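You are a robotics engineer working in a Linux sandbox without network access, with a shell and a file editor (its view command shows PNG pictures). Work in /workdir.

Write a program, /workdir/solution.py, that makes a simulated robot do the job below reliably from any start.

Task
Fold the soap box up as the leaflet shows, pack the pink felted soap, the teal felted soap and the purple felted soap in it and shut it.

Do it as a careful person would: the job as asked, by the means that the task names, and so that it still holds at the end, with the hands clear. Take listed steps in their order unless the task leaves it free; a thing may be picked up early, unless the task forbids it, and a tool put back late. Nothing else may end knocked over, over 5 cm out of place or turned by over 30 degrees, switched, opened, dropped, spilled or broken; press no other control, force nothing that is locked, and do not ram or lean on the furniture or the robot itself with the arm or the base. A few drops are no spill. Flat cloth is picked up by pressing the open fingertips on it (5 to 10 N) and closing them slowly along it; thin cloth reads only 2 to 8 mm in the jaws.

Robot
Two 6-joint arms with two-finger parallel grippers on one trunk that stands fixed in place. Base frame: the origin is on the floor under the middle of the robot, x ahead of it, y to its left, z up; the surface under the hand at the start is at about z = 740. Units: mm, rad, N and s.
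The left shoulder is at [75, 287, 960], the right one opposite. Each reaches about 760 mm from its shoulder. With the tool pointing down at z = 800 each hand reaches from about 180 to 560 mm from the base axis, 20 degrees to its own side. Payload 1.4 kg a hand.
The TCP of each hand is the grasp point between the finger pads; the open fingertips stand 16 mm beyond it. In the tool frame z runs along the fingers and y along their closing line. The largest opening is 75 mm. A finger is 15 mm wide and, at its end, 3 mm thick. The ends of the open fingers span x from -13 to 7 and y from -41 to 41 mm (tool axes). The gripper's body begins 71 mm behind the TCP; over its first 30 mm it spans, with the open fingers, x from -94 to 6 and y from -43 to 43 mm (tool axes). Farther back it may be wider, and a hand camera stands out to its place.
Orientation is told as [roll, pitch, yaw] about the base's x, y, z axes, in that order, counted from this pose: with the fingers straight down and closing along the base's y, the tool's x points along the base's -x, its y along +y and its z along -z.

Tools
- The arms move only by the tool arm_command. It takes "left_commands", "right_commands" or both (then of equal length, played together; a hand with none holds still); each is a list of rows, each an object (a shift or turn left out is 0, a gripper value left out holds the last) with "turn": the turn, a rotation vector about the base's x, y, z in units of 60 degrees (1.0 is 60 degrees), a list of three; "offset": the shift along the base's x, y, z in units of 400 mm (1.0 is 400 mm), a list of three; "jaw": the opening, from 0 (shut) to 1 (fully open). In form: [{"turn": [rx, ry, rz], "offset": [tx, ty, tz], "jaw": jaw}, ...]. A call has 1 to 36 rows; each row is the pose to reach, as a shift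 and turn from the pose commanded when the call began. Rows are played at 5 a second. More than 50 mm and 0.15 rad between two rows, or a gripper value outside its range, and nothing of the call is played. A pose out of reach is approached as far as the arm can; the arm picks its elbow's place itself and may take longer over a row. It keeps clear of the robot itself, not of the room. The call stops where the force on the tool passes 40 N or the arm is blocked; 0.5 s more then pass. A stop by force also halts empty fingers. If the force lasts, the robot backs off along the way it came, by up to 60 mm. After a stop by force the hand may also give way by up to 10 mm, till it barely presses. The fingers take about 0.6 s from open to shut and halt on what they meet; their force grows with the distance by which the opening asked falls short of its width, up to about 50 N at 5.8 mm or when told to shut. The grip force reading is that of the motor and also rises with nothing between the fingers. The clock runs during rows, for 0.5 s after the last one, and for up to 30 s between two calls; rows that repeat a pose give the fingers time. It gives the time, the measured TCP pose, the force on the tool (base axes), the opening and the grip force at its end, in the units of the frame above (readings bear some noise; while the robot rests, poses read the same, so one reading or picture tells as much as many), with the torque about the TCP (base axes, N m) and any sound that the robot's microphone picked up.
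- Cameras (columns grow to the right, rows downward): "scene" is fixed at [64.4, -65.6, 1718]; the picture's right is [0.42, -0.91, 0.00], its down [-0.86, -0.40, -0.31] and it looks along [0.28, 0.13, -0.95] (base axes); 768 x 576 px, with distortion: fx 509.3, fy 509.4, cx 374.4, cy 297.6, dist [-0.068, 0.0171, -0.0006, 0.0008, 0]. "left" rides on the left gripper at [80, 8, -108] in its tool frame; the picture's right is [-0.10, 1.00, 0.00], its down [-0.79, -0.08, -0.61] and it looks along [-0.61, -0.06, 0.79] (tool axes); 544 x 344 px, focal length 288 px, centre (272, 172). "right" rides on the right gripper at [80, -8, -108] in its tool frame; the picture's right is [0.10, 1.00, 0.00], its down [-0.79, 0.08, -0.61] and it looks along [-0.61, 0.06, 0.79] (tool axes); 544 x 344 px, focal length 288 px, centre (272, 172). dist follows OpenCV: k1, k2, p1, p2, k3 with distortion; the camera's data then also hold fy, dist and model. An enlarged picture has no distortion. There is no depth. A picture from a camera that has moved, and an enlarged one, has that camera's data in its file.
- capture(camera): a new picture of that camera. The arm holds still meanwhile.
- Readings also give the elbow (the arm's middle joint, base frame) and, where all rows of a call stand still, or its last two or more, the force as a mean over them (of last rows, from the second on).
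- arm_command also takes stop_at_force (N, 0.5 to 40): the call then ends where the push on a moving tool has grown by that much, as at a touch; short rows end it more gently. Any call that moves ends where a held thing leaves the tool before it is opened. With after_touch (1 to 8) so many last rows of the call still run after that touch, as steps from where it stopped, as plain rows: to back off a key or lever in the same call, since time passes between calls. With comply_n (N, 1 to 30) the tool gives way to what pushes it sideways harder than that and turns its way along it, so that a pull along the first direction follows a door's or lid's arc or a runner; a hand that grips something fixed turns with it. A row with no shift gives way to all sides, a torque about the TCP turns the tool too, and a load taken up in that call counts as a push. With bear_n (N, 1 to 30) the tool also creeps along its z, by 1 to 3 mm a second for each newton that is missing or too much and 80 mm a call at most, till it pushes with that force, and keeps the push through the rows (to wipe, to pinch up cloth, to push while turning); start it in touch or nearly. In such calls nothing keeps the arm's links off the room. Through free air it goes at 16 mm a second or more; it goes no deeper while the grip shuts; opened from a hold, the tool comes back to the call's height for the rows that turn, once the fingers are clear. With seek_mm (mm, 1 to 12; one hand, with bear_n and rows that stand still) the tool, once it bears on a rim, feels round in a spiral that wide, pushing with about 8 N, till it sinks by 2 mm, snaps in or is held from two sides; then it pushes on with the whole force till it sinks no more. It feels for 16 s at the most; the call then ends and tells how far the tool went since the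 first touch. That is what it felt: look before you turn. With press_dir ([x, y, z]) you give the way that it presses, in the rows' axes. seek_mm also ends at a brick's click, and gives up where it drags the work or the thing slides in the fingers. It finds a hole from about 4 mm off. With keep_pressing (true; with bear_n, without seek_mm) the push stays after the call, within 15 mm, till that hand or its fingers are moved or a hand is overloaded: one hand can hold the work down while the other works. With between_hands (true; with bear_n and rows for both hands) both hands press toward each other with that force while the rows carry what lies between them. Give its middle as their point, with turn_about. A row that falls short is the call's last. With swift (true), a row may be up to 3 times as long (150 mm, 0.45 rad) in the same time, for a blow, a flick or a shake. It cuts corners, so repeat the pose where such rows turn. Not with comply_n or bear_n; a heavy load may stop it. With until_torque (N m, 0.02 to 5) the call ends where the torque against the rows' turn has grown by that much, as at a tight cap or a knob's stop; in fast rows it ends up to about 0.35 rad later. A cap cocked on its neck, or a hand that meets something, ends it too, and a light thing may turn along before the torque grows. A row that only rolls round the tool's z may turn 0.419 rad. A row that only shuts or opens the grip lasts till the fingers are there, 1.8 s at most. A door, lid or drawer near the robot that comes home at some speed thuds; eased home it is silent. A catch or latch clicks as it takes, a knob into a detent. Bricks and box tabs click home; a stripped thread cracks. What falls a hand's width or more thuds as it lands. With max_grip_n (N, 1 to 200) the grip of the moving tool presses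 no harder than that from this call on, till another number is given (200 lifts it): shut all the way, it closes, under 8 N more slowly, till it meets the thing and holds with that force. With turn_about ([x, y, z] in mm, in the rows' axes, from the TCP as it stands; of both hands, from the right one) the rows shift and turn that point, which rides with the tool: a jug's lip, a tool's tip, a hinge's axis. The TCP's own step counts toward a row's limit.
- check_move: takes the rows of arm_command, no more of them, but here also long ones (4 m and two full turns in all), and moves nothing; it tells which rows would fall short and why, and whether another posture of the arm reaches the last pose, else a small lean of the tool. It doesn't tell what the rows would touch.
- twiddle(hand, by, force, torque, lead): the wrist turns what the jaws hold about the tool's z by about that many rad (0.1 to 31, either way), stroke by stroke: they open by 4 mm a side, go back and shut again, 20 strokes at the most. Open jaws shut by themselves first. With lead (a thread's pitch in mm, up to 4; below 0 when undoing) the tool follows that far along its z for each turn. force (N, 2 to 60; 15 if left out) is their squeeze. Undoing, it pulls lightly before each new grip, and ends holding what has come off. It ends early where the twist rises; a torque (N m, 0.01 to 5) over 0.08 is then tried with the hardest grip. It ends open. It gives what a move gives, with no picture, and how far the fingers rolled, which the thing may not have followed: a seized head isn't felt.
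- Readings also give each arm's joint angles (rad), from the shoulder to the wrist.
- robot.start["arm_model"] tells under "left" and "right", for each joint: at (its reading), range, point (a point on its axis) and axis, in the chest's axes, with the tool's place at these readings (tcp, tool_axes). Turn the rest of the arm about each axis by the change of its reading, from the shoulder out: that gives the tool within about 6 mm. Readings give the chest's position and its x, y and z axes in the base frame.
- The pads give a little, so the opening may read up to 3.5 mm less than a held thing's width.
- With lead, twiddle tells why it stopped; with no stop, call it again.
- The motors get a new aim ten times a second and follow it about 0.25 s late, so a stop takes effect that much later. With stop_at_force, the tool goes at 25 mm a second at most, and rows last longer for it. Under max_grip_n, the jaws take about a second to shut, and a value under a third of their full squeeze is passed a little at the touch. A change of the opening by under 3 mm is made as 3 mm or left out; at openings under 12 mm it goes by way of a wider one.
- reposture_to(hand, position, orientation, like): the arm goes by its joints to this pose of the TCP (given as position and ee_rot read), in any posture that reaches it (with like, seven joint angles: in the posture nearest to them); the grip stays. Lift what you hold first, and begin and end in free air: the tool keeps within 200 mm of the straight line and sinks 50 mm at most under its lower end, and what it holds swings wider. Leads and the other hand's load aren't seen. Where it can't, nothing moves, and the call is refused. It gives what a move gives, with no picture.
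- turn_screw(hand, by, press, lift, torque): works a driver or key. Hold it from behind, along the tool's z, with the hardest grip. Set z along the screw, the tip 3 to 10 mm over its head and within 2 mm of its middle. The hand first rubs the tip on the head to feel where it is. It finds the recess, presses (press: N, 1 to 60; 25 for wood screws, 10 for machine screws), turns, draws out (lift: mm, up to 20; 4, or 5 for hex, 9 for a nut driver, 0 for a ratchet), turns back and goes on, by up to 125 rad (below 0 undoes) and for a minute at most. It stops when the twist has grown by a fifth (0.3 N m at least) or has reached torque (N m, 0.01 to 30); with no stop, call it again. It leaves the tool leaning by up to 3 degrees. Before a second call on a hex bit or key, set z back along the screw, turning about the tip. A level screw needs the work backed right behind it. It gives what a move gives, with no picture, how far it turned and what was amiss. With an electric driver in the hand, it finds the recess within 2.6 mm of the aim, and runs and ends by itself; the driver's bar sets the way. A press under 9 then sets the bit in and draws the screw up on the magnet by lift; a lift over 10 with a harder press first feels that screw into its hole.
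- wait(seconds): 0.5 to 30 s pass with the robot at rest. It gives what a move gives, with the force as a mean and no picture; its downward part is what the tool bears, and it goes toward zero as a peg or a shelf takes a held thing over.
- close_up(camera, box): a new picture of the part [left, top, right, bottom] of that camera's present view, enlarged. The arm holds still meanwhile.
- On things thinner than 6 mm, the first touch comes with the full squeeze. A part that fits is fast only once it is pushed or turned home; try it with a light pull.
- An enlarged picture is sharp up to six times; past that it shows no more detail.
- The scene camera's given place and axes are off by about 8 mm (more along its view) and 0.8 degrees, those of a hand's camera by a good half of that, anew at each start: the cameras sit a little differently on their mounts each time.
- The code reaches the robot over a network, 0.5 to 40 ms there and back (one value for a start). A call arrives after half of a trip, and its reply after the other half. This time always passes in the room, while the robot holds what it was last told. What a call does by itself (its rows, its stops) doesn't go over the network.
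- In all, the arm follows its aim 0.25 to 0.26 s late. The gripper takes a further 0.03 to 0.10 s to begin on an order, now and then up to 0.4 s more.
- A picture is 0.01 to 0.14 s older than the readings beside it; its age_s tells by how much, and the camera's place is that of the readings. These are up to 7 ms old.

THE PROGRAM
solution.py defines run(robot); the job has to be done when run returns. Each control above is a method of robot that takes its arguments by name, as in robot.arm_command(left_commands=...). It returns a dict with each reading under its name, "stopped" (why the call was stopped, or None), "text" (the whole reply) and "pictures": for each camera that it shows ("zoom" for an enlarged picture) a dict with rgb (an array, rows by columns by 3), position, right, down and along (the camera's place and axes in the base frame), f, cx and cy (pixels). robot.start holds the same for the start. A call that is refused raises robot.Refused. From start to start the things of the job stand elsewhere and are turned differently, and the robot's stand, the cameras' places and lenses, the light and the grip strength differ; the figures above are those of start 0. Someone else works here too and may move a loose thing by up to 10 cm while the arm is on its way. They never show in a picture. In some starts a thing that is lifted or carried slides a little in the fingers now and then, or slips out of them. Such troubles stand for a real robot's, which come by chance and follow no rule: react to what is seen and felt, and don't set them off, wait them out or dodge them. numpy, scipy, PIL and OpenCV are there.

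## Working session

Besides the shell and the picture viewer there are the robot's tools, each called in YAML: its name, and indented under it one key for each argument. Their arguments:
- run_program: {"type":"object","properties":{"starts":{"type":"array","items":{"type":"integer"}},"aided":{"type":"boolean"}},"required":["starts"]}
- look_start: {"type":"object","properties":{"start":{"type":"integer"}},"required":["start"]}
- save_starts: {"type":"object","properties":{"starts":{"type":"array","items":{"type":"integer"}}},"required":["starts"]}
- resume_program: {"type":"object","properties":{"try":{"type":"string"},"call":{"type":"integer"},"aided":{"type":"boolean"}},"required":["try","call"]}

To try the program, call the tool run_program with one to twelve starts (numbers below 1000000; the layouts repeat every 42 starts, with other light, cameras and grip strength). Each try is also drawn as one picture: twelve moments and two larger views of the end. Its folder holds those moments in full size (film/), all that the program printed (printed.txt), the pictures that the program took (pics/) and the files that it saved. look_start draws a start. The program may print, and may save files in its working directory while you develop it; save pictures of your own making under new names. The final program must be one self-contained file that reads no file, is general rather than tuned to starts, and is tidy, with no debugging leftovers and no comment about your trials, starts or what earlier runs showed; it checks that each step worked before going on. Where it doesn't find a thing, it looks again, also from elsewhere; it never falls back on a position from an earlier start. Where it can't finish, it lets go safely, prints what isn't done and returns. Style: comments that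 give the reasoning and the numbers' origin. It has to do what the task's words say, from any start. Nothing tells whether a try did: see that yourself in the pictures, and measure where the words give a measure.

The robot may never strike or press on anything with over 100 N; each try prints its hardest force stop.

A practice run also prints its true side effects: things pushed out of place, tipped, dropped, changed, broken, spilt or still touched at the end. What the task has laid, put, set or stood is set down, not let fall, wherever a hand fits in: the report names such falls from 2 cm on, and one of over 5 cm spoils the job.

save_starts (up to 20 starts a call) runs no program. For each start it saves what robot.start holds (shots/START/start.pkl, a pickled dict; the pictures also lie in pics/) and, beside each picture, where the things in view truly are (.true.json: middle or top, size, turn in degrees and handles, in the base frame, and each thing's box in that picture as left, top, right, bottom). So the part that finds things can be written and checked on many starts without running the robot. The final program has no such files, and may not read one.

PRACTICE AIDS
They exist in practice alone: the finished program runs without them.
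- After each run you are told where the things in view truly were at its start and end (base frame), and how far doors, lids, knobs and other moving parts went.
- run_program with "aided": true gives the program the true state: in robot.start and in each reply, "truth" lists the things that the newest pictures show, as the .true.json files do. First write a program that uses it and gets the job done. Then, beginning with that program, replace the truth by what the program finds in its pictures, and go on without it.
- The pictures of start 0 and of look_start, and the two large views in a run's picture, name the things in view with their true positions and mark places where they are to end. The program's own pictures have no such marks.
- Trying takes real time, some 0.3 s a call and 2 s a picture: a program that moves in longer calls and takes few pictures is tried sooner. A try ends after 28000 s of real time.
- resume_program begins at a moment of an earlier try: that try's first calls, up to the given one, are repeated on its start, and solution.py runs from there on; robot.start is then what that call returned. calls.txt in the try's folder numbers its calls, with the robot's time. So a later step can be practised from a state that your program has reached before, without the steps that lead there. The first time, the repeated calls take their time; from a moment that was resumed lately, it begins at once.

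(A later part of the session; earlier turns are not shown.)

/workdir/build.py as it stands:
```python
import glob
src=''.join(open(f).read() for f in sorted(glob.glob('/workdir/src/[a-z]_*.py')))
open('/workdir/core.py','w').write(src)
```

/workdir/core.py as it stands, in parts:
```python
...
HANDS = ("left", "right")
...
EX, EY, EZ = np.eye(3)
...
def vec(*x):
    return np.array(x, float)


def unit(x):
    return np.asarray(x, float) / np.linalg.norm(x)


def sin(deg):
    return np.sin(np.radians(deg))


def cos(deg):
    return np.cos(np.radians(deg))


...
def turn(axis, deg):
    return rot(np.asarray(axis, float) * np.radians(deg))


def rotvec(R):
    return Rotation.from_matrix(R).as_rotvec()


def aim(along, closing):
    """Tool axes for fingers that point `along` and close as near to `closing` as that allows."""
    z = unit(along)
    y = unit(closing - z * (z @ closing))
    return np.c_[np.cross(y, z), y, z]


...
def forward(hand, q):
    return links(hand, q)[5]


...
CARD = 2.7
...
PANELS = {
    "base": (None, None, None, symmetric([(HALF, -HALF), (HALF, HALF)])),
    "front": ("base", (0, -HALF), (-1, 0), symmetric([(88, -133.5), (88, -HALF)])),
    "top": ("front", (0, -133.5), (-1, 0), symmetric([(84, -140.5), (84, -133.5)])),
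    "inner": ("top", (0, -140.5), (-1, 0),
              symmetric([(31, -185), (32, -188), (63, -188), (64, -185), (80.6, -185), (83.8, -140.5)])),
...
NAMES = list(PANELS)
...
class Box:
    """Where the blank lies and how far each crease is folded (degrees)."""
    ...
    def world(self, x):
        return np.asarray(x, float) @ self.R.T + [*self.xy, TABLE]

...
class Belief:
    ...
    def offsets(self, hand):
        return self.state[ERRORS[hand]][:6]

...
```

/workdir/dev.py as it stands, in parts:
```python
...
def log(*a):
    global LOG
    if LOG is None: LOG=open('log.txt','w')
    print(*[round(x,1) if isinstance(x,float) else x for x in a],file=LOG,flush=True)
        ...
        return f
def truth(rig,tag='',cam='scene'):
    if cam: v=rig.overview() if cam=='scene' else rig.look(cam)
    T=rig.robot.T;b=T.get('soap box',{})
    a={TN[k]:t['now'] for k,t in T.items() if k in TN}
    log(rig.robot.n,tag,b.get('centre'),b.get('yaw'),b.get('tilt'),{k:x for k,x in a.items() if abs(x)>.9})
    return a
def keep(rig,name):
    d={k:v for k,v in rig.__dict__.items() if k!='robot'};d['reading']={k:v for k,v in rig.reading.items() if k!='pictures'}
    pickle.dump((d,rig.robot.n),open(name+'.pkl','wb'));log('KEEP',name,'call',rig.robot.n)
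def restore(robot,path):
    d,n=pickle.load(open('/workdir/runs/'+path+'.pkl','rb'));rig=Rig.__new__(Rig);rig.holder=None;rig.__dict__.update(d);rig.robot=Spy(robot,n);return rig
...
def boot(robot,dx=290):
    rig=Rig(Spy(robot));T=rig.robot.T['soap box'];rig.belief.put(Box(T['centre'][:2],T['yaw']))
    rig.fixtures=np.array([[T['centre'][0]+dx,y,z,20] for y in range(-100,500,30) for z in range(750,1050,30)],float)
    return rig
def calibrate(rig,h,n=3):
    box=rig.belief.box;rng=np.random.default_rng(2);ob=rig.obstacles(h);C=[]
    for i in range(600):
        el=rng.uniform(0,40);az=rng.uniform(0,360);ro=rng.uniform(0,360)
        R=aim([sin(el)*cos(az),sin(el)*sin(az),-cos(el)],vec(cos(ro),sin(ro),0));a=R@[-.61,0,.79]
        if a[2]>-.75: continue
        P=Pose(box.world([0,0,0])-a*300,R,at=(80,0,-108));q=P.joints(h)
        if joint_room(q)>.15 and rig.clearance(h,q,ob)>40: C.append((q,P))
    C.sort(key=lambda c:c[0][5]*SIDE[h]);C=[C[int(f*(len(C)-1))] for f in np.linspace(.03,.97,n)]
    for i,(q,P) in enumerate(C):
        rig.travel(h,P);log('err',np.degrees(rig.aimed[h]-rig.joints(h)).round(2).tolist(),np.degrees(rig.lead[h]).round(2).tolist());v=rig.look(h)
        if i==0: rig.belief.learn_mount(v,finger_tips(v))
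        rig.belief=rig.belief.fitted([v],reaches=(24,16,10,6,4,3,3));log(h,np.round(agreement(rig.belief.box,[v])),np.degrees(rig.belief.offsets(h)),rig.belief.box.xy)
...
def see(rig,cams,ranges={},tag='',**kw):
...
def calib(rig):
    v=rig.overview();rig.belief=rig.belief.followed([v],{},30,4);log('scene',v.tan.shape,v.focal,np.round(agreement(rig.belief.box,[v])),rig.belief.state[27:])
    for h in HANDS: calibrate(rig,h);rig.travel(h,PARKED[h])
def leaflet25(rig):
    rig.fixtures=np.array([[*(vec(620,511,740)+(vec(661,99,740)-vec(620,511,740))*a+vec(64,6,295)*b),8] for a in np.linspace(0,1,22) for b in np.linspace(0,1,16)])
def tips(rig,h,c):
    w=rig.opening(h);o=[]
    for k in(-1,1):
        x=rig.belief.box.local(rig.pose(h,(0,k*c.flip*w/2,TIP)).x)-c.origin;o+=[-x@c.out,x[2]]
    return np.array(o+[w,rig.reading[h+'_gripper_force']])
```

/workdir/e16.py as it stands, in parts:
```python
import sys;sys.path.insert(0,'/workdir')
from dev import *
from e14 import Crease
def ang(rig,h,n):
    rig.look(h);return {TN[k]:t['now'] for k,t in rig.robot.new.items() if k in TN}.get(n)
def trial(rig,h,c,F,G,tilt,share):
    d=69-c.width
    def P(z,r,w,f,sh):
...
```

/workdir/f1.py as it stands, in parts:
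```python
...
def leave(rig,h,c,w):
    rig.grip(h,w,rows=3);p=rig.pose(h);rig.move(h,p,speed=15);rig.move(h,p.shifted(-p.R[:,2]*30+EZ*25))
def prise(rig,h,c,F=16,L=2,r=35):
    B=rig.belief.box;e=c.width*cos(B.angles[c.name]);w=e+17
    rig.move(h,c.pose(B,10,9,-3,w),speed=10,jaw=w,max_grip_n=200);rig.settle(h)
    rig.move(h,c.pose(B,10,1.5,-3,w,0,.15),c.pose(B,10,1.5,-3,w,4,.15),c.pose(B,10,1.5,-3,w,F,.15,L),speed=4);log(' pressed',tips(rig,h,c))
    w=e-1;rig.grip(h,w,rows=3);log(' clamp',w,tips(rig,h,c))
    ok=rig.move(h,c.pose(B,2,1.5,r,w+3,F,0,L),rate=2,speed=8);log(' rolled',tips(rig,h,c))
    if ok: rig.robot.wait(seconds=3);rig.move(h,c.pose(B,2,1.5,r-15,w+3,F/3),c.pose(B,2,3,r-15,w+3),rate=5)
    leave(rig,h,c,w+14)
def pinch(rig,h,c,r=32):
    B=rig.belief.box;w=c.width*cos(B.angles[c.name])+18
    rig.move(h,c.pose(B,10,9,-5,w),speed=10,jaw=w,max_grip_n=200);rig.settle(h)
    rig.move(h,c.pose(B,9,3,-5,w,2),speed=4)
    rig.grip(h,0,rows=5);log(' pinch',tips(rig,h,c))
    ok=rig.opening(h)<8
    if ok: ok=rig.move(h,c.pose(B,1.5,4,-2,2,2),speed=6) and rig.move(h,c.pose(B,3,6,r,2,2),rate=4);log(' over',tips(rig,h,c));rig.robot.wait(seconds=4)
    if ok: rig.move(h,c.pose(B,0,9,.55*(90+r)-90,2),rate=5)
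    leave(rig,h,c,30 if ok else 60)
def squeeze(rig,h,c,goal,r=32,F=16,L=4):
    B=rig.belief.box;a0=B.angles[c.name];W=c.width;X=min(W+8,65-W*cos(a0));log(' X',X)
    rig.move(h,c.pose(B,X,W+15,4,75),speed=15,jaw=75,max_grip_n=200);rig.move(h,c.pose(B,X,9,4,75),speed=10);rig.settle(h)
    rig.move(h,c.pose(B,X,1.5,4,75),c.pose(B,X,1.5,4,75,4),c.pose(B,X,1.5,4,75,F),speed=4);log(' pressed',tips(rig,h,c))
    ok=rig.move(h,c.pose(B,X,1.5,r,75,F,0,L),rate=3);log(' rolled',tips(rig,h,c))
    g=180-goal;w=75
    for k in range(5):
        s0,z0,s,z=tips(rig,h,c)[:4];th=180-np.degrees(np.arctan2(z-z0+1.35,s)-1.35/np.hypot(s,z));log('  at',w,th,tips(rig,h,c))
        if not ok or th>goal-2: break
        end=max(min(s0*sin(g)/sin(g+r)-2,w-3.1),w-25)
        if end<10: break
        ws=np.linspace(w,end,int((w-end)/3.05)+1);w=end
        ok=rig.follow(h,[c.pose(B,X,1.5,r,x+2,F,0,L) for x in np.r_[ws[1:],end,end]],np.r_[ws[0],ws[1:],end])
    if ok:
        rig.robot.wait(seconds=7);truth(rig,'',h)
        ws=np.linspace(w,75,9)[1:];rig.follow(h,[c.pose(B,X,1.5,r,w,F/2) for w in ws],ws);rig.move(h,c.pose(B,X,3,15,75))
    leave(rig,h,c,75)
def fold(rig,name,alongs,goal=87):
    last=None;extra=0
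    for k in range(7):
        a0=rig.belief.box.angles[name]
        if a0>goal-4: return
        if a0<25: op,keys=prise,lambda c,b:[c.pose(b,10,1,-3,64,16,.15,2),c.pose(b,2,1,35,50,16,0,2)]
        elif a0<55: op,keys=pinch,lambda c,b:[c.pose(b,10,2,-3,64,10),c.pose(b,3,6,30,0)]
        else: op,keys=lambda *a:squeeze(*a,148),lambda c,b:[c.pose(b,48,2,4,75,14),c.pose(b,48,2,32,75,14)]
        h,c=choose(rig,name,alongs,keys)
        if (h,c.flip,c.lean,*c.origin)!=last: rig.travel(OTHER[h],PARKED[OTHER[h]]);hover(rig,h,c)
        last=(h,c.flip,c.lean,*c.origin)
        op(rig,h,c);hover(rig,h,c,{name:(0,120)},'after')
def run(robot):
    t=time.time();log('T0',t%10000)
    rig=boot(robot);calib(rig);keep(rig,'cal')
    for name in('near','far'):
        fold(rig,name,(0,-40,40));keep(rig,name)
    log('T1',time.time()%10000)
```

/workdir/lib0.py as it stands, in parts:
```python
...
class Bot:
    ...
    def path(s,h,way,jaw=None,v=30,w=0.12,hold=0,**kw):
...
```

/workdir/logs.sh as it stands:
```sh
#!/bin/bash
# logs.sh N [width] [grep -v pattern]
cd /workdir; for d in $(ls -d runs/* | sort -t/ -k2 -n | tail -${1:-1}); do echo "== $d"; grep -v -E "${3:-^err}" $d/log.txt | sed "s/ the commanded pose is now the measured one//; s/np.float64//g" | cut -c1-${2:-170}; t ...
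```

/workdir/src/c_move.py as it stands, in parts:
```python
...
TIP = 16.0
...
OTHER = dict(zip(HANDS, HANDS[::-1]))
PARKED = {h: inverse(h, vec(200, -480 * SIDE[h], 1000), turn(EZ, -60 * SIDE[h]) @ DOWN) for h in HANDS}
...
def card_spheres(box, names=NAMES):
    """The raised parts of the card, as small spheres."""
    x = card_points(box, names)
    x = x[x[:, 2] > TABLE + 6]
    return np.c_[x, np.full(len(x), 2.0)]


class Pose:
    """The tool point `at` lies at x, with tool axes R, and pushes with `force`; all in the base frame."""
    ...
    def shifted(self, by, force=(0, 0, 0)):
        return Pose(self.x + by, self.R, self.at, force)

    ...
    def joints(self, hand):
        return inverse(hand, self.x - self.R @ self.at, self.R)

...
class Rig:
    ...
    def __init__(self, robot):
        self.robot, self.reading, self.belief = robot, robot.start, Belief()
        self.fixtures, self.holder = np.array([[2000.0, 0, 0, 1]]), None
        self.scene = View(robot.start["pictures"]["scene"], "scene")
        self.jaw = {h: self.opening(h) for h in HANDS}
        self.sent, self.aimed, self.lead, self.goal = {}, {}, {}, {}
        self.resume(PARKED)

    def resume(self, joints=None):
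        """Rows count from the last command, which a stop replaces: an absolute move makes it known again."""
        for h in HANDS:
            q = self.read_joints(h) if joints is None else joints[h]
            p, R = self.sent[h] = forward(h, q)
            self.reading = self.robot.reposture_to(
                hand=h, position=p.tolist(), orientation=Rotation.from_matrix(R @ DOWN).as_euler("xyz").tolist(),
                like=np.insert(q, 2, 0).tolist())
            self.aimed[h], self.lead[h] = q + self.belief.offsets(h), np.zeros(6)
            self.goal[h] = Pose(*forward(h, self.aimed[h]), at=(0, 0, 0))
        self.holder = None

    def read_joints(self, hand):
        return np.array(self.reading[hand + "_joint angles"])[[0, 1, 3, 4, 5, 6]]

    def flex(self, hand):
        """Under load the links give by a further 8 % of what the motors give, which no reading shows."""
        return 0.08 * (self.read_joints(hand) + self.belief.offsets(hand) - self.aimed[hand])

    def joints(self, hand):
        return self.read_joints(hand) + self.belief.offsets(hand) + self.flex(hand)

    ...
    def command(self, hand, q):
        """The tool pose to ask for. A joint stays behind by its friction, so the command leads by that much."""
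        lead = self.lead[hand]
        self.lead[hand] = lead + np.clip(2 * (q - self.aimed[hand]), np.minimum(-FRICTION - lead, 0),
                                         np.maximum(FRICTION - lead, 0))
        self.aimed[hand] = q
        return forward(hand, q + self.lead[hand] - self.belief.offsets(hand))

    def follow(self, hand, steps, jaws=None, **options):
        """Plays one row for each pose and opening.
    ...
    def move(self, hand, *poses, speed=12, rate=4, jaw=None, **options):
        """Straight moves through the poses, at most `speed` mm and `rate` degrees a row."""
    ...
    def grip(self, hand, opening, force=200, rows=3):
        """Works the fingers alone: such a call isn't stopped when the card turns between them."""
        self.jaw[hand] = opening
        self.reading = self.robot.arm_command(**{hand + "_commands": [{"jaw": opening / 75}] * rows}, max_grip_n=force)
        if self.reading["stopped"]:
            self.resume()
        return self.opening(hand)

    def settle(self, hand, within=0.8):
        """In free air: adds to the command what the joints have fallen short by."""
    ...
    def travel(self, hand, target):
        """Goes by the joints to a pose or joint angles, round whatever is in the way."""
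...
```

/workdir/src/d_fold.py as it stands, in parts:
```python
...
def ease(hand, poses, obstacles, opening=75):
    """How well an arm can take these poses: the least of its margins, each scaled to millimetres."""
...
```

```bash
cd /workdir; python3 - <<'E'
s=open('src/c_move.py').read()
s=s.replace("self.sent, self.aimed, self.lead, self.goal = {}, {}, {}, {}","self.sent, self.asked, self.lead, self.goal = {}, {}, {}, {}")
s=s.replace("self.aimed[h], self.lead[h] = q + self.belief.offsets(h), np.zeros(6)","self.asked[h], self.lead[h] = q, np.zeros(6)")
s=s.replace("        self.aimed[hand] = q\n        return forward(hand, q + self.lead[hand] - self.belief.offsets(hand))","        self.asked[hand] = q - self.belief.offsets(hand)\n        return forward(hand, self.asked[hand] + self.lead[hand])")
s=s.replace("return 0.08 * (self.read_joints(hand) + self.belief.offsets(hand) - self.aimed[hand])","return 0.08 * (self.read_joints(hand) - self.asked[hand])")
import re
s=re.sub(r"self\.aimed\[(\w+)\]",r"self.aimed(\1)",s)
s=s.replace("    def flex(self, hand):","    def aimed(self, hand):\n        return self.asked[hand] + self.belief.offsets(hand)\n\n    def flex(self, hand):")
open('src/c_move.py','w').write(s)
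s=open('dev.py').read()
s=s.replace("log('err',np.degrees(rig.aimed[h]-rig.joints(h)).round(2).tolist(),np.degrees(rig.lead[h]).round(2).tolist());","")
open('dev.py','w').write(s)
s=open('src/d_fold.py').read()
s+='''

class Corner:
    """Poses in which one fingertip pins the flat wall beside an ear while the other pushes the ear round."""

    def __init__(self, name, flip, lean):
        side, (_, v), _, outline = PANELS[name]
        self.name, self.flip, self.lean = name, flip, lean
        u = PANELS[side][1][0]
        self.origin, self.out, self.inward = vec(u, v, 0), EY * np.sign(v), -EX * np.sign(u)
        self.length = abs(np.array(outline)[:, 1] - v).max()
        # The pinning finger stands clear of the ear's end, half way round its path.
        self.pin = self.origin + self.way(62) * (self.length + 13)

    def way(self, angle):
        return self.out * cos(angle) + self.inward * sin(angle)

    def pose(self, box, angle, up=1.5, press=0, roll=12):
        """The pose and opening with which the ear stands at `angle`."""
        push = self.way(angle + 90)
        touch = self.origin + self.way(angle) * (42 - 8 * ((angle - 62) / 75) ** 2)
        line = touch - self.pin
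        for _ in range(3):
            # The fingertip is 14 mm wide and 4 mm thick.
            along = unit(line) @ push
            line = touch - push * (CARD / 2 + 7 * np.sqrt(1 - along ** 2) + 4 * max(along, 0)) - self.pin
        closing = unit(line) * cos(roll) + EZ * sin(roll)
        opening = min(np.linalg.norm(line) / cos(roll), 75)
        trailing = np.sign(np.cross(self.out, self.inward)[2])
        R = box.R @ turn(closing, self.lean * trailing) @ aim(-EZ + closing * closing[2], closing * self.flip)
        tip = vec(-7 * np.sign(round(R[2, 0], 1)), -self.flip * opening / 2, TIP)
        return Pose(box.world(self.pin + EZ * up) + R[:, 0] * tip[0], R, tip, -EZ * press), opening
'''
open('src/d_fold.py','w').write(s)
s=open('f1.py').read()
s=s.replace("""c.pose(B,10,1.5,-3,w,4,.15),c.pose(B,10,1.5,-3,w,F,.15,L),speed=4);log(' pressed',tips(rig,h,c))
""","""c.pose(B,10,1.5,-3,w,4,.15),speed=4)
    w=e+5;rig.grip(h,w,rows=2);log(' near',tips(rig,h,c));rig.move(h,c.pose(B,4,1.5,-3,w,4,.15),c.pose(B,4,1.5,-3,w,F,.15,L),speed=5);log(' pressed',tips(rig,h,c))
""")
old=s[s.index("    ok=rig.opening(h)<8"):s.index('def squeeze(')]
new='''    ok=rig.opening(h)<8;z=np.clip(tips(rig,h,c)[1],4,40)
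    arc=lambda t,f:c.pose(B,z*sin(t)+1.4*cos(t),z*cos(t),t,2.5,f)
    if ok: ok=rig.move(h,*[arc(t,2.5) for t in np.linspace(0,r,4)],speed=8);log(' over',tips(rig,h,c));rig.robot.wait(seconds=4)
    if ok: rig.move(h,arc(r/2,2),arc(0,1),rate=6)
    leave(rig,h,c,56)
'''
s=s.replace(old,new).replace("range(7)","range(10)")
s=s[:s.index('def run(')]+'''def ear(rig,name,lo,hi):
    goal=(lo+hi)/2/.6;angs=lambda a,b:np.linspace(a,b,int(abs(b-a)/5)+2)
    for k in range(4):
        box=rig.belief.box;a0=box.angles[name]
        if a0>lo: return
        ob=np.vstack([rig.fixtures,card_spheres(box)]);best=(-1e9,)
        for h,fl,le in itertools.product(HANDS,(1,-1),(0,10,20,-10)):
            c=Corner(name,fl,le);ps=[c.pose(box,a,1.5,16)[0] for a in(-12,60,goal)]+[c.pose(box,-12,110)[0]]
            good=(ps[1].R[:,0]@box.R@c.way(150))>0
            e=ease(h,ps,ob)[0];sc=min(e,12)+4*good-abs(le-(0 if good else 15))/4+e/100
            if sc>best[0]: best=(sc,h,c,e,good)
        _,h,c,e,good=best;log('choose',name,h,c.flip,c.lean,e,good,'top', c.pose(box,60)[0].R[:,2]@box.R@c.way(150))
        rig.travel(OTHER[h],PARKED[OTHER[h]]);s=a0-14
        rig.travel(h,c.pose(box,s,110)[0]);rig.grip(h,75,rows=1);see(rig,['scene',h]);B=rig.belief.box
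        P,w=c.pose(B,s,55);rig.move(h,P,speed=20,jaw=w);rig.move(h,c.pose(B,s,9)[0]);rig.settle(h)
        rig.move(h,c.pose(B,s)[0],c.pose(B,s,1.5,4)[0],c.pose(B,s,1.5,16)[0],speed=4)
        def go(a,b,F):
            ps,ws=zip(*[c.pose(B,x,1.5,F) for x in angs(a,b)]);ok=rig.follow(h,ps+ps[-1:],ws[:1]+ws);P,w=c.pose(B,b,1.5,F);p=rig.pose(h,P.at)
            log('  swept',b,(p.x-P.x)@B.R,np.degrees(rotvec(p.R@P.R.T)),w,rig.opening(h));return ok
        ok=go(s,60,16);truth(rig,'',h);ok=ok and go(60,goal,16)
        if ok: rig.robot.wait(seconds=7);truth(rig,'',h);ok=go(goal,.6*goal-15,12)
        p=rig.pose(h);rig.move(h,p,p.shifted(-p.R[:,2]*65),speed=15);rig.grip(h,75,rows=1)
        rig.travel(h,c.pose(B,60,120)[0]);see(rig,['scene',h],{name:(0,120)},'after');goal+=10
def run(robot):
    rig=boot(robot);calib(rig);keep(rig,'cal')
    for name in('near','far'):
        fold(rig,name,(0,-40,40));keep(rig,name)
    for name,lo,hi in(('near front ear',68,90),('far front ear',68,90),('near back ear',72,96),('far back ear',72,96)):
        ear(rig,name,lo,hi);keep(rig,name.replace(' ','_'))
'''
open('f1.py','w').write(s)
E
python3 build.py; cp f1.py solution.py
cat > t11.py <<'E'
from dev import *
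box=Box((395,190),-5,{'near':86,'far':86});ob=card_spheres(box)
for name in [n for n in NAMES if n.endswith(' ear')]:
  for fl in(1,-1):
    o=[]
    for le in(-10,0,10,20):
      c=Corner(name,fl,le);ps=[c.pose(box,a,1.5,16)[0] for a in(-12,60,135)]+[c.pose(box,-12,110)[0]];o.append(round(ease('left',ps,ob)[0]))
    print(name,fl,o,ps[1].R[:,0]@box.R@c.way(150)>0,round(ps[1].R[:,2]@box.R@c.way(150),2),[round(c.pose(box,a)[1]) for a in(-14,0,30,60,90,135,150)])
E
python3 t11.py
```

```text
far front ear 1 [21, 26, 30, 29] True -0.39 [75, 67, 49, 33, 35, 66, 72]
far front ear -1 [-1000, -1000, -1000, -1000] False -0.39 [75, 67, 49, 33, 35, 66, 72]
far back ear 1 [-1000, -1000, -1000, -1000] False -0.39 [72, 63, 44, 27, 30, 60, 67]
far back ear -1 [21, 25, 29, 27] True -0.39 [72, 63, 44, 27, 30, 60, 67]
near front ear 1 [-1000, 4, 5, -6] False -0.39 [75, 67, 49, 33, 35, 66, 72]
near front ear -1 [21, 25, 11, -5] True -0.39 [75, 67, 49, 33, 35, 66, 72]
near back ear 1 [-1000, -1000, -1000, -1000] True -0.39 [72, 63, 44, 27, 30, 60, 67]
near back ear -1 [28, 23, 7, -3] False -0.39 [72, 63, 44, 27, 30, 60, 67]
```

```bash
cd /workdir; sed -i 's/trailing = np.sign(np.cross(self.out, self.inward)\[2\])/trailing = np.sign(np.cross(self.inward, self.out)[2])/' src/d_fold.py; python3 build.py; python3 t11.py
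```

```text
far front ear 1 [30, 26, 21, -1000] True 0.26 [75, 67, 49, 33, 35, 66, 72]
far front ear -1 [-1000, -1000, -1000, -1000] False 0.26 [75, 67, 49, 33, 35, 66, 72]
far back ear 1 [-1000, -1000, -1000, -1000] False 0.24 [72, 63, 44, 27, 30, 60, 67]
far back ear -1 [29, 25, 21, 16] True 0.24 [72, 63, 44, 27, 30, 60, 67]
near front ear 1 [5, 4, -1000, -1000] False 0.26 [75, 67, 49, 33, 35, 66, 72]
near front ear -1 [11, 25, 21, 2] True 0.26 [75, 67, 49, 33, 35, 66, 72]
near back ear 1 [-1000, -1000, -1000, -1000] True 0.24 [72, 63, 44, 27, 30, 60, 67]
near back ear -1 [7, 23, 28, 26] False 0.24 [72, 63, 44, 27, 30, 60, 67]
```

run_program:
  starts: [25,18]
  aided: true

```text
start 25: the program crashed; ended at 411 s after 253 calls; force stops 0; side effects: soap box front is still touched; soap box left front ear is still touched; picture: runs/041_start25/film.png
truly, at the start (base frame, mm): soap box middle [388.0, 188.0, 741.0], turned -5.0 degrees; pink felted soap middle [485.0, -131.0, 755.0], turned -97.0 degrees; soap box inside top [388.0, 190.0, 743.0], turned -5.0 degrees; teal felted soap middle [569.0, -140.0, 755.0], turned -97.0 degrees; purple felted soap middle [654.0, -150.0, 755.0], turned -97.0 degrees; soap box left front ear middle [268.0, 87.0, 741.0], turned to -0.0 degrees (shut 90.0, open 0.0); soap box left side middle [278.0, 199.0, 741.0], turned to 0.0 degrees (shut 90.0, open 0.0); soap box front wall middle [377.0, 79.0, 741.0], turned to -0.0 degrees (shut 90.0, open 0.0); soap box wall top middle [375.0, 52.0, 741.0], turned to -0.0 degrees (shut 90.0, open 0.0); soap box inner wall middle [372.0, 26.0, 741.0], turned to 0.0 degrees (shut 90.0, open 0.0); soap box left back ear middle [289.0, 308.0, 741.0],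 turned to 0.0 degrees (shut 90.0, open 0.0); soap box right front ear middle [487.0, 66.0, 741.0], turned to -0.0 degrees (shut 90.0, open 0.0); soap box back wall middle [398.0, 298.0, 741.0], turned to -0.0 degrees (shut 90.0, open 0.0); soap box right side middle [497.0, 178.0, 741.0], turned to 0.0 degrees (shut 90.0, open 0.0); soap box right back ear middle [508.0, 287.0, 741.0], turned to 0.0 degrees (shut 90.0, open 0.0); soap box left lid wing middle [309.0, 415.0, 741.0], turned to 0.0 degrees (shut 90.0, open 0.0)
truly, at the end (base frame, mm): soap box middle [425.0, 186.0, 742.0], turned -14.0 degrees; pink felted soap middle [485.0, -131.0, 755.0], turned -97.0 degrees; soap box inside top [425.0, 188.0, 743.0], turned -14.0 degrees; teal felted soap middle [569.0, -140.0, 755.0], turned -97.0 degrees; purple felted soap middle [654.0, -150.0, 755.0], turned -97.0 degrees; soap box front wall middle [398.0, 79.0, 741.0], turned to -0.0 degrees (shut 90.0, open 0.0); soap box left front ear middle [347.0, 126.0, 768.0], turned to 102.0 degrees (shut 90.0, open 0.0); soap box wall top middle [392.0, 53.0, 742.0], turned to 0.9 degrees (shut 90.0, open 0.0); soap box inner wall middle [385.0, 28.0, 742.0], turned to 0.4 degrees (shut 90.0, open 0.0); soap box left side middle [338.0, 208.0, 765.0], turned to 83.6 degrees (shut 90.0, open 0.0); soap box right front ear middle [486.0, 56.0, 765.0], turned to -3.4 degrees (shut 90.0, open 0.0); soap box right side middle [511.0, 165.0, 765.0], turned to 84.2 degrees (shut 90.0, open 0.0); soap box back wall middle [451.0, 293.0, 742.0], turned to -0.0 degrees (shut 90.0, open 0.0); soap box left back ear middle [362.0, 315.0, 765.0], turned to -6.0 degrees (shut 90.0, open 0.0); soap box right back ear middle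 [539.0, 271.0, 765.0], turned to -3.4 degrees (shut 90.0, open 0.0); soap tray middle [569.0, -140.0, 746.0], turned -97.0 degrees
truly, parts that move: soap box left front ear turns from 90 (shut) to 0 (open) degrees: -0 at the start, -21.4 to 102 on the way, 102 at the end; soap box left side turns from 90 (shut) to 0 (open) degrees: 0 at the start, 0 to 143.8 on the way, 83.6 at the end; soap box front wall turns from 90 (shut) to 0 (open) degrees: -0 at the start, -4.2 to 0.4 on the way, -0 at the end; soap box wall top turns from 90 (shut) to 0 (open) degrees: -0 at the start, -0 to 3.4 on the way, 0.9 at the end; soap box inner wall turns from 90 (shut) to 0 (open) degrees: 0 at the start, 0 to 0.4 on the way, 0.4 at the end; soap box left back ear turns from 90 (shut) to 0 (open) degrees: 0 at the start, -21.4 to 0.1 on the way, -6 at the end; soap box right front ear turns from 90 (shut) to 0 (open) degrees: -0 at the start, -17.2 to 0.2 on the way, -3.4 at the end; soap box back wall turns from 90 (shut) to 0 (open) degrees: -0 at the start, -0.1 to 0.9 on the way, -0 at the end
Traceback (most recent call last):
  File "solution.py", line 90, in run
    ear(rig,name,lo,hi);keep(rig,name.replace(' ','_'))
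    ~~~^^^^^^^^^^^^^^^^
  File "solution.py", line 81, in ear
    ok=go(s,60,16);truth(rig,'',h);ok=ok and go(60,goal,16)
                                             ~~^^^^^^^^^^^^
  File "solution.py", line 79, in go
    ps,ws=zip(*[c.pose(B,x,1.5,F) for x in angs(a,b)]);ok=rig.follow(h,ps+ps[-1:],ws[:1]+ws);P,w=c.pose(B,b,1.5,F);p=rig.pose(h,P.at)
                                                          ~~~~~~~~~~^^^^^^^^^^^^^^^^^^^^^^^^
  File "/workdir/core.py", line 729, in follow
    return self.play(paths, None if jaws is None else {hand: np.clip(jaws, 0, 75)}, **options)
           ~~~~~~~~~^^^^^^^^^^^^^^^^^^^^^^^^^^^^^^^^^^^^^^^^^^^^^^^^^^^^^^^^^^^^^^^^^^^^^^^^^^
  File "/workdir/core.py", line 702, in play
    raise GiveUp("a row fell short")
core.GiveUp: a row fell short

start 18: the program crashed; ended at 596 s after 374 calls; force stops 1, the hardest at 40 N; side effects: soap box front is still touched; soap box roll is still touched; soap box left front ear is still touched; picture: runs/041_start18/film.png
truly, at the start (base frame, mm): soap box middle [376.0, 223.0, 741.0], turned 6.0 degrees; pink felted soap middle [392.0, -99.0, 755.0], turned -94.0 degrees; soap box inside top [376.0, 225.0, 743.0], turned 6.0 degrees; teal felted soap middle [477.0, -104.0, 755.0], turned -94.0 degrees; purple felted soap middle [562.0, -109.0, 755.0], turned -94.0 degrees; soap box left side middle [266.0, 212.0, 741.0], turned to 0.0 degrees (shut 90.0, open 0.0); soap box left back ear middle [255.0, 321.0, 741.0], turned to 0.0 degrees (shut 90.0, open 0.0); soap box back wall middle [365.0, 333.0, 741.0], turned to -0.0 degrees (shut 90.0, open 0.0); soap box front wall middle [387.0, 113.0, 741.0], turned to -0.0 degrees (shut 90.0, open 0.0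); soap box left front ear middle [278.0, 100.0, 741.0], turned to -0.0 degrees (shut 90.0, open 0.0); soap box wall top middle [390.0, 87.0, 741.0], turned to -0.0 degrees (shut 90.0, open 0.0); soap box right side middle [486.0, 234.0, 741.0], turned to 0.0 degrees (shut 90.0, open 0.0); soap box inner wall middle [393.0, 60.0, 741.0], turned to 0.0 degrees (shut 90.0, open 0.0); soap box right back ear middle [474.0, 343.0, 741.0], turned to 0.0 degrees (shut 90.0, open 0.0); leaflet middle [601.0, 267.0, 888.0], turned -90.0 degrees; soap box right front ear middle [497.0, 122.0, 741.0], turned to -0.0 degrees (shut 90.0, open 0.0)
truly, at the end (base frame, mm): soap box middle [436.0, 239.0, 742.0], turned -4.0 degrees; pink felted soap middle [392.0, -99.0, 755.0], turned -94.0 degrees; soap box inside top [436.0, 240.0, 743.0], turned -4.0 degrees; teal felted soap middle [477.0, -104.0, 755.0], turned -94.0 degrees; purple felted soap middle [562.0, -109.0, 755.0], turned -94.0 degrees; soap box left front ear middle [370.0, 146.0, 765.0], turned to 61.4 degrees (shut 90.0, open 0.0); soap box front wall middle [429.0, 129.0, 742.0], turned to -1.3 degrees (shut 90.0, open 0.0); soap box wall top middle [427.0, 102.0, 742.0], turned to 1.6 degrees (shut 90.0, open 0.0); soap box inner wall middle [425.0, 75.0, 742.0], turned to 0.4 degrees (shut 90.0, open 0.0); soap box left side middle [351.0, 245.0, 766.0], turned to 92.8 degrees (shut 90.0, open 0.0); soap box right front ear middle [519.0, 120.0, 766.0], turned to -0.6 degrees (shut 90.0, open 0.0); soap box right side middle [526.0, 233.0, 765.0], turned to 80.7 degrees (shut 90.0, open 0.0); soap box back wall middle [444.0, 349.0, 742.0], turned to 0.3 degrees (shut 90.0, open 0.0); soap tray middle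 [477.0, -104.0, 746.0], turned -94.0 degrees; soap box right back ear middle [534.0, 342.0, 765.0], turned to -0.6 degrees (shut 90.0, open 0.0); leaflet middle [627.0, 264.0, 888.0], turned -90.0 degrees
truly, parts that move: soap box left side turns from 90 (shut) to 0 (open) degrees: 0 at the start, 0 to 144 on the way, 92.8 at the end; soap box left back ear turns from 90 (shut) to 0 (open) degrees: 0 at the start, -22 to 0 on the way, -6.9 at the end; soap box back wall turns from 90 (shut) to 0 (open) degrees: -0 at the start, -0 to 1 on the way, 0.3 at the end; soap box front wall turns from 90 (shut) to 0 (open) degrees: -0 at the start, -4.6 to 0.3 on the way, -1.3 at the end; soap box left front ear turns from 90 (shut) to 0 (open) degrees: -0 at the start, -22.1 to 61.4 on the way, 61.4 at the end; soap box wall top turns from 90 (shut) to 0 (open) degrees: -0 at the start, -0 to 3.7 on the way, 1.6 at the end; soap box right side turns from 90 (shut) to 0 (open) degrees: 0 at the start, 0 to 137.2 on the way, 80.7 at the end; soap box inner wall turns from 90 (shut) to 0 (open) degrees: 0 at the start, 0 to 0.4 on the way, 0.4 at the end
Traceback (most recent call last):
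  File "solution.py", line 90, in run
    ear(rig,name,lo,hi);keep(rig,name.replace(' ','_'))
    ~~~^^^^^^^^^^^^^^^^
  File "solution.py", line 81, in ear
    ok=go(s,60,16);truth(rig,'',h);ok=ok and go(60,goal,16)
                                             ~~^^^^^^^^^^^^
  File "solution.py", line 79, in go
    ps,ws=zip(*[c.pose(B,x,1.5,F) for x in angs(a,b)]);ok=rig.follow(h,ps+ps[-1:],ws[:1]+ws);P,w=c.pose(B,b,1.5,F);p=rig.pose(h,P.at)
                                                          ~~~~~~~~~~^^^^^^^^^^^^^^^^^^^^^^^^
  File "/workdir/core.py", line 729, in follow
    return self.play(paths, None if jaws is None else {hand: np.clip(jaws, 0, 75)}, **options)
           ~~~~~~~~~^^^^^^^^^^^^^^^^^^^^^^^^^^^^^^^^^^^^^^^^^^^^^^^^^^^^^^^^^^^^^^^^^^^^^^^^^^
  File "/workdir/core.py", line 702, in play
    raise GiveUp("a row fell short")
core.GiveUp: a row fell short
```

```bash
cd /workdir; ./logs.sh 2 190 '^err|seen|^left|^right|pressed|choose [a-z]* left|clamp|rolled| near \[|  at|^ X'
```

```text
== runs/041_start18
scene (576, 768) [1517.9 1517.9] [586. 634.] [-0.1  0.4  3.8 -0.   0.   0. ]
KEEP cal call 18
22  [376.0, 223.0, 741.0] 6.0 0 {}
41 after [376.0, 223.0, 742.0] 6.0 0 {'near': 19.4}
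58 after [379.0, 224.0, 742.0] 6.0 0 {'near': 31.5}
 pinch [-7.9 10.3 -9.9 10.   2.1 56.8]
 over [ 4.  10.8  2.2 11.9  2.1 57.1]
74 after [380.0, 227.0, 742.0] 6.0 0 {'near': 69.6}
78  [380.0, 227.0, 742.0] 6.0 0 {'near': 69.6}
91  [383.0, 228.0, 741.0] 6.0 0 {'near': 144.0, 'near back ear': -22.0, 'near front ear': -22.1}
99 after [383.0, 228.0, 742.0] 6.0 0 {'near': 85.2, 'near back ear': -6.9, 'near front ear': -6.9}
KEEP near call 99
103  [383.0, 228.0, 742.0] 6.0 0 {'near': 85.2, 'near back ear': -6.9, 'near front ear': -6.9}
  TEXT 104 ['the left forearm leant on something, up to 5 N']
  TEXT 105 ['the left forearm leant on something, up to 9 N']
  TEXT 110 ['the left forearm leant on something, up to 6 N']
122 after [383.0, 228.0, 742.0] 6.0 0 {'near': 85.1, 'near back ear': -6.9, 'near front ear': -6.9, 'far': 3.6}
139 after [383.0, 227.0, 742.0] 6.0 0 {'near': 85.0, 'near back ear': -6.9, 'near front ear': -6.9, 'far': 3.8}
158 after [383.0, 228.0, 741.0] 6.0 0 {'near': 84.9, 'near back ear': -6.9, 'near front ear': -6.9, 'far': 4.2}
  TEXT 166 ['stopped in row 1 (left hand): the force on the tool passed its limit at 40 N (the readings are from after the stop);']
178 after [382.0, 228.0, 742.0] 6.0 0 {'near': 84.9, 'near back ear': -6.9, 'near front ear': -6.9, 'far': 4.7}
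197 after [381.0, 228.0, 742.0] 6.0 0 {'near': 84.8, 'near back ear': -6.9, 'near front ear': -6.9, 'far': 4.9}
215 after [381.0, 228.0, 742.0] 6.0 0 {'near': 84.8, 'near back ear': -6.9, 'near front ear': -6.9, 'far': 8.4}
234 after [381.0, 228.0, 742.0] 6.0 0 {'near': 84.7, 'near back ear': -6.9, 'near front ear': -6.9, 'far': 20.9}
253 after [379.0, 228.0, 742.0] 6.0 0 {'near': 84.7, 'near back ear': -6.9, 'near front ear': -6.9, 'far': 32.3}
 pinch [ -8.6  17.5 -10.7  17.3   2.1  56.4]
 over [11.5 16.   9.7 17.1  2.1 57.5]
270 after [377.0, 229.0, 742.0] 5.0 0 {'near': 84.4, 'near back ear': -6.9, 'near front ear': -6.9, 'far': 69.0}
282  [374.0, 228.0, 741.0] 5.0 0 {'near': 84.3, 'near back ear': -6.9, 'near front ear': -6.9, 'far': 137.2, 'far back ear': -5.6, 'far front ear': -5.6}
290 after [373.0, 228.0, 742.0] 5.0 0 {'near': 84.3, 'near back ear': -6.9, 'near front ear': -6.9, 'far': 81.1}
KEEP far call 290
choose near front ear left -1 0 25.7 True top -0.1
295  [373.0, 228.0, 742.0] 5.0 0 {'near': 84.3, 'near back ear': -6.9, 'near front ear': -6.9, 'far': 81.1}
  swept 60 [-17.5  -6.4   5.3] [-0.8  3.3  1.9] 33.1 33.2
304  [375.0, 227.0, 743.0] 6.0 1 {'near': 103.6, 'near back ear': -6.9, 'front': -3.9, 'near front ear': 20.5, 'top': 3.0, 'far': 81.0}
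  swept 131.7 [-25.6 -10.1   4.4] [-2.8  5.1 -0.3] 63.9 63.8
307  [397.0, 226.0, 742.0] -2.0 0 {'near': 93.8, 'near back ear': -6.9, 'near front ear': 6.1, 'top': 1.1, 'far': 80.9}
  swept 64.0 [-26.9  -5.4   4.4] [-1.4  5.4  0.6] 31.9 32.3
313 after [401.0, 227.0, 742.0] -1.0 0 {'near': 85.3, 'near back ear': -6.9, 'near front ear': 7.4, 'far': 80.9}
choose near front ear left -1 0 26.1 True top -0.1
318  [401.0, 227.0, 742.0] -1.0 0 {'near': 85.3, 'near back ear': -6.9, 'near front ear': 7.4, 'far': 80.9}
  swept 60 [-20.   -6.5   5.1] [-0.3  3.7  2.4] 33.1 33.6
327  [401.0, 227.0, 743.0] -1.0 1 {'near': 102.0, 'near back ear': -6.9, 'front': -4.2, 'near front ear': 24.8, 'top': 3.4, 'far': 80.9}
  swept 141.7 [-32.9 -15.4   4.9] [-3.4  7.  -1.5] 68.8 69.3
330  [412.0, 228.0, 742.0] -4.0 0 {'near': 94.1, 'near back ear': -6.9, 'front': -1.1, 'near front ear': 11.6, 'top': 1.1, 'far': 80.8}
  swept 70.0 [-33.   -9.3   4.3] [-1.6  7.3  0.7] 30.8 30.7
336 after [420.0, 230.0, 742.0] -3.0 0 {'near': 85.3, 'near back ear': -6.9, 'near front ear': 11.6, 'far': 80.8}
choose near front ear left -1 0 19.6 True top -0.1
341  [420.0, 230.0, 742.0] -3.0 0 {'near': 85.3, 'near back ear': -6.9, 'near front ear': 11.6, 'far': 80.8}
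  swept 60 [-18.2  -7.    4.6] [-0.2  3.6  2.2] 33.1 33.6
350  [419.0, 230.0, 743.0] -3.0 1 {'near': 101.0, 'near back ear': -6.9, 'back': 1.0, 'front': -4.6, 'near front ear': 29.7, 'top': 3.7, 'far': 80.8}
  swept 151.7 [-33.7 -18.1   4. ] [-3.4  7.3 -2. ] 73.0 73.3
353  [425.0, 234.0, 742.0] -4.0 0 {'near': 93.0, 'near back ear': -6.9, 'front': -1.1, 'near front ear': 15.2, 'far': 80.8}
  swept 76.0 [-33.1 -10.4   4.3] [-1.6  7.1  0.3] 30.7 31.3
359 after [433.0, 238.0, 742.0] -4.0 0 {'near': 85.3, 'near back ear': -6.9, 'near front ear': 15.2, 'far': 80.8}
choose near front ear left -1 0 20.4 True top -0.1
364  [433.0, 238.0, 742.0] -4.0 0 {'near': 85.3, 'near back ear': -6.9, 'near front ear': 15.2, 'far': 80.8}
  swept 60 [-13.8  -7.    4. ] [-0.1  2.3  1.8] 33.1 33.4
373  [434.0, 237.0, 743.0] -3.0 1 {'near': 97.5, 'near back ear': -6.9, 'front': -3.5, 'near front ear': 36.4, 'top': 2.9, 'far': 80.7}
  TEXT 374 ['left hand out of reach, approached as far as the arm can: row 11 (row 11: joint 6 at its end (1 is at the shoulder); short by 4.0 mm and 0.017 rad)']
           ~~~~~~~~~^^^^^^^^^^^^^^^^^^^^^^^^^^^^^^^^^^^^^^^^^^^^^^^^^^^^^^^^^^^^^^^^^^^^^^^^^^
  File "/workdir/core.py", line 702, in play
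    raise GiveUp("a row fell short")
core.GiveUp: a row fell short
== runs/041_start25
scene (576, 768) [1871.5 1871.5] [557. 634.] [ -5.3   2.7 -28.2  -0.   -0.    0. ]
KEEP cal call 18
22  [388.0, 188.0, 741.0] -5.0 0 {}
41 after [389.0, 188.0, 742.0] -5.0 0 {'near': 19.5}
60 after [392.0, 188.0, 742.0] -5.0 0 {'near': 32.1}
 pinch [-3.2  7.9 -5.2  7.6  2.1 57. ]
 over [ 6.3  6.6  4.5  7.7  2.1 56.9]
77 after [393.0, 185.0, 742.0] -5.0 0 {'near': 69.4}
90  [396.0, 184.0, 741.0] -6.0 0 {'near front ear': -21.4, 'near': 143.8, 'near back ear': -21.4}
98 after [397.0, 184.0, 742.0] -6.0 0 {'near front ear': -6.0, 'near': 85.0, 'near back ear': -6.0}
KEEP near call 98
102  [397.0, 184.0, 742.0] -6.0 0 {'near front ear': -6.0, 'near': 85.0, 'near back ear': -6.0}
117 after [396.0, 184.0, 742.0] -6.0 0 {'near front ear': -6.0, 'near': 84.9, 'near back ear': -6.0, 'far': 12.3}
136 after [395.0, 184.0, 742.0] -6.0 0 {'near front ear': -6.0, 'near': 84.8, 'near back ear': -6.0, 'far': 26.9}
 pinch [-11.   29.1 -13.1  28.8   2.1  56.8]
 over [14.6 24.6 12.8 25.7  2.1 57.1]
153 after [394.0, 188.0, 742.0] -6.0 0 {'near front ear': -6.0, 'near': 84.5, 'near back ear': -6.0, 'far': 69.1}
165  [388.0, 188.0, 741.0] -7.0 0 {'near front ear': -6.0, 'near': 84.4, 'near back ear': -6.0, 'far front ear': -7.5, 'far': 138.1, 'far back ear': -7.5}
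173 after [387.0, 188.0, 742.0] -7.0 0 {'near front ear': -6.0, 'near': 84.4, 'near back ear': -6.0, 'far': 81.6}
184  [385.0, 189.0, 741.0] -7.0 0 {'near front ear': -6.0, 'near': 84.4, 'near back ear': -6.0, 'far front ear': -17.2, 'far': 142.2, 'far back ear': -17.2}
192 after [384.0, 189.0, 742.0] -7.0 0 {'near front ear': -6.0, 'near': 84.4, 'near back ear': -6.0, 'far front ear': -3.4, 'far': 84.6, 'far back ear': -3.4}
KEEP far call 192
choose near front ear left -1 0 19.4 True top -0.1
197  [384.0, 189.0, 742.0] -7.0 0 {'near front ear': -6.0, 'near': 84.4, 'near back ear': -6.0, 'far front ear': -3.4, 'far': 84.6, 'far back ear': -3.4}
  swept 60 [-18.9  -7.    4.8] [0.  3.8 2.3] 33.1 33.8
206  [385.0, 188.0, 743.0] -7.0 1 {'near front ear': 19.9, 'near': 103.8, 'front': -3.8, 'top': 3.0, 'near back ear': -6.0, 'far front ear': -3.4, 'far': 84.5, 'far back ear': -3.4}
  swept 131.7 [-30.4 -12.5   3.8] [-2.1  6.5 -0.7] 63.9 63.6
209  [399.0, 185.0, 742.0] -11.0 0 {'near front ear': 6.5, 'near': 95.4, 'top': 1.2, 'near back ear': -6.0, 'far front ear': -3.4, 'far': 84.3, 'far back ear': -3.4}
  swept 64.0 [-30.7  -7.8   4. ] [-0.6  6.8  1.2] 31.9 32.1
215 after [405.0, 186.0, 742.0] -11.0 0 {'near front ear': 6.8, 'near': 85.1, 'near back ear': -6.0, 'far front ear': -3.4, 'far': 84.3, 'far back ear': -3.4}
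choose near front ear left -1 0 11.5 True top -0.1
220  [405.0, 186.0, 742.0] -11.0 0 {'near front ear': 6.8, 'near': 85.1, 'near back ear': -6.0, 'far front ear': -3.4, 'far': 84.3, 'far back ear': -3.4}
  swept 60 [-18.4  -7.    4.8] [-0.2  3.3  2.4] 33.1 33.8
229  [404.0, 186.0, 743.0] -11.0 1 {'near front ear': 26.1, 'near': 101.5, 'front': -4.2, 'top': 3.4, 'near back ear': -6.0, 'far front ear': -3.4, 'far': 84.3, 'far back ear': -3.4}
  swept 141.7 [-31.5 -13.4   4. ] [-2.   7.1 -1. ] 68.8 69.3
232  [416.0, 187.0, 742.0] -14.0 0 {'near front ear': 13.8, 'near': 94.2, 'front': -1.0, 'top': 1.1, 'near back ear': -6.0, 'far front ear': -3.4, 'far': 84.3, 'far back ear': -3.4}
  swept 70.0 [-32.   -9.7   3.6] [-0.2  6.7  0.4] 30.8 30.8
238 after [425.0, 187.0, 742.0] -14.0 0 {'near front ear': 13.7, 'near': 85.2, 'near back ear': -6.0, 'far front ear': -3.4, 'far': 84.2, 'far back ear': -3.4}
choose near front ear left -1 10 9.4 True top 0.1
243  [425.0, 187.0, 742.0] -14.0 0 {'near front ear': 13.7, 'near': 85.2, 'near back ear': -6.0, 'far front ear': -3.4, 'far': 84.2, 'far back ear': -3.4}
  swept 60 [ 1.9 -2.1  4.9] [-0.6 -0.8  0.6] 33.1 32.5
252  [424.0, 186.0, 742.0] -14.0 0 {'near front ear': 59.5, 'near': 90.8, 'near back ear': -6.0, 'far front ear': -3.4, 'far': 84.2, 'far back ear': -3.4}
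  TEXT 253 ['left hand out of reach, approached as far as the arm can: row 12 (row 12: joint 6 at its end (1 is at the shoulder); short by 4.0 mm and 0.017 rad)']
           ~~~~~~~~~^^^^^^^^^^^^^^^^^^^^^^^^^^^^^^^^^^^^^^^^^^^^^^^^^^^^^^^^^^^^^^^^^^^^^^^^^^
  File "/workdir/core.py", line 702, in play
    raise GiveUp("a row fell short")
core.GiveUp: a row fell short
```

```bash
cd /workdir; python3 - <<'E'
s=open('src/d_fold.py').read()
s=s.replace("def pose(self, box, angle, up=1.5, press=0, roll=12):","def pose(self, box, angle, up=1.5, press=0):")
s=s.replace("        push = self.way(angle + 90)\n","        push, roll = self.way(angle + 90), np.interp(angle, [0, 50, 110], [3.5, 7, 16])\n")
open('src/d_fold.py','w').write(s)
s=open('f1.py').read()
s=s.replace("(0,10,20,-10)","(10,15,20,25)").replace("for a in(-12,60,goal)]","for a in(-12,60,20,100,120,goal)]").replace("abs(le-(0 if good else 15))","abs(le-(15 if good else 25))")
s=s[:s.index('def run(')]
open('f1.py','w').write(s)
open('solution.py','w').write('''import sys;sys.path.insert(0,'/workdir')
from f1 import *
def run(robot):
    rig=restore(robot,'041_start25/far');leaflet25(rig)
    for name,lo,hi in(('near front ear',68,90),('far front ear',68,90),('near back ear',72,96),('far back ear',72,96)):
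        ear(rig,name,lo,hi);keep(rig,name.replace(' ','_'))
''')
s=open('dev.py').read()
s=s.replace("{k:x for k,x in a.items() if abs(x)>.9})","' '.join(f'{short(k)}={a[k]}' for k in NAMES if abs(a.get(k,0))>.9))").replace("def truth(","short=lambda k:''.join(w[0] for w in k.split()).upper() if ' ' in k else k\ndef truth(")
open('dev.py','w').write(s)
E
python3 build.py
```

```text
(no output)
```

resume_program:
  try: "041_start25"
  call: 192
  aided: true

```text
start 25: the program ran to its end; ended at 597 s after 159 calls; force stops 0; side effects: none; picture: runs/042_start25/film.png
truly, at the start (base frame, mm): soap box middle [388.0, 188.0, 741.0], turned -5.0 degrees; pink felted soap middle [485.0, -131.0, 755.0], turned -97.0 degrees; soap box inside top [388.0, 190.0, 743.0], turned -5.0 degrees; teal felted soap middle [569.0, -140.0, 755.0], turned -97.0 degrees; purple felted soap middle [654.0, -150.0, 755.0], turned -97.0 degrees; soap box left front ear middle [268.0, 87.0, 741.0], turned to -0.0 degrees (shut 90.0, open 0.0); soap box left side middle [278.0, 199.0, 741.0], turned to 0.0 degrees (shut 90.0, open 0.0); soap box front wall middle [377.0, 79.0, 741.0], turned to -0.0 degrees (shut 90.0, open 0.0); soap box wall top middle [375.0, 52.0, 741.0], turned to -0.0 degrees (shut 90.0, open 0.0); soap box inner wall middle [372.0, 26.0, 741.0], turned to 0.0 degrees (shut 90.0, open 0.0); soap box left back ear middle [289.0, 308.0, 741.0], turned to 0.0 degrees (shut 90.0, open 0.0); soap box right front ear middle [487.0, 66.0, 741.0], turned to -0.0 degrees (shut 90.0, open 0.0); soap box back wall middle [398.0, 298.0, 741.0], turned to -0.0 degrees (shut 90.0, open 0.0); soap box right side middle [497.0, 178.0, 741.0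], turned to 0.0 degrees (shut 90.0, open 0.0); soap box right back ear middle [508.0, 287.0, 741.0], turned to 0.0 degrees (shut 90.0, open 0.0); soap box left lid wing middle [309.0, 415.0, 741.0], turned to 0.0 degrees (shut 90.0, open 0.0)
truly, at the end (base frame, mm): soap box middle [390.0, 189.0, 742.0], turned -17.0 degrees; pink felted soap middle [485.0, -131.0, 755.0], turned -97.0 degrees; soap box inside top [391.0, 191.0, 743.0], turned -17.0 degrees; teal felted soap middle [569.0, -140.0, 755.0], turned -97.0 degrees; purple felted soap middle [654.0, -150.0, 755.0], turned -97.0 degrees; soap box back wall middle [422.0, 295.0, 742.0], turned to -0.0 degrees (shut 90.0, open 0.0); soap box right back ear middle [522.0, 264.0, 757.0], turned to -3.0 degrees (shut 90.0, open 0.0); soap box left back ear middle [351.0, 296.0, 771.0], turned to 74.4 degrees (shut 90.0, open 0.0); soap box lid middle [452.0, 396.0, 741.0], turned to 0.0 degrees (shut 90.0, open 0.0); soap box right side middle [490.0, 160.0, 758.0], turned to 43.4 degrees (shut 90.0, open 0.0); soap box right lid wing middle [549.0, 370.0, 742.0], turned to 0.8 degrees (shut 90.0, open 0.0); soap box left side middle [301.0, 216.0, 764.0], turned to 73.9 degrees (shut 90.0, open 0.0); soap box left lid wing middle [357.0, 427.0, 742.0], turned to 0.0 degrees (shut 90.0, open 0.0); leaflet middle [693.0, 311.0, 888.0], turned -84.0 degrees; soap box right front ear middle [445.0, 77.0, 778.0], turned to 71.7 degrees (shut 90.0, open 0.0); soap box lid flap middle [481.0, 492.0, 742.0], turned to 0.0 degrees (shut 90.0, open 0.0)
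truly, parts that move: soap box left front ear turns from 90 (shut) to 0 (open) degrees: -0 at the start, -21.4 to 122 on the way, 71.2 at the end; soap box left side turns from 90 (shut) to 0 (open) degrees: 0 at the start, 0 to 143.8 on the way, 73.9 at the end; soap box front wall turns from 90 (shut) to 0 (open) degrees: -0 at the start, -0.4 to 0.4 on the way, -0 at the end; soap box wall top turns from 90 (shut) to 0 (open) degrees: -0 at the start, -0 to 0.3 on the way, 0.3 at the end; soap box inner wall turns from 90 (shut) to 0 (open) degrees: 0 at the start, 0 to 0 on the way, -0 at the end; soap box left back ear turns from 90 (shut) to 0 (open) degrees: 0 at the start, -21.4 to 127.2 on the way, 74.4 at the end; soap box right front ear turns from 90 (shut) to 0 (open) degrees: -0 at the start, -17.2 to 123.2 on the way, 71.7 at the end; soap box back wall turns from 90 (shut) to 0 (open) degrees: -0 at the start, -0.1 to 1.1 on the way, -0 at the end
```

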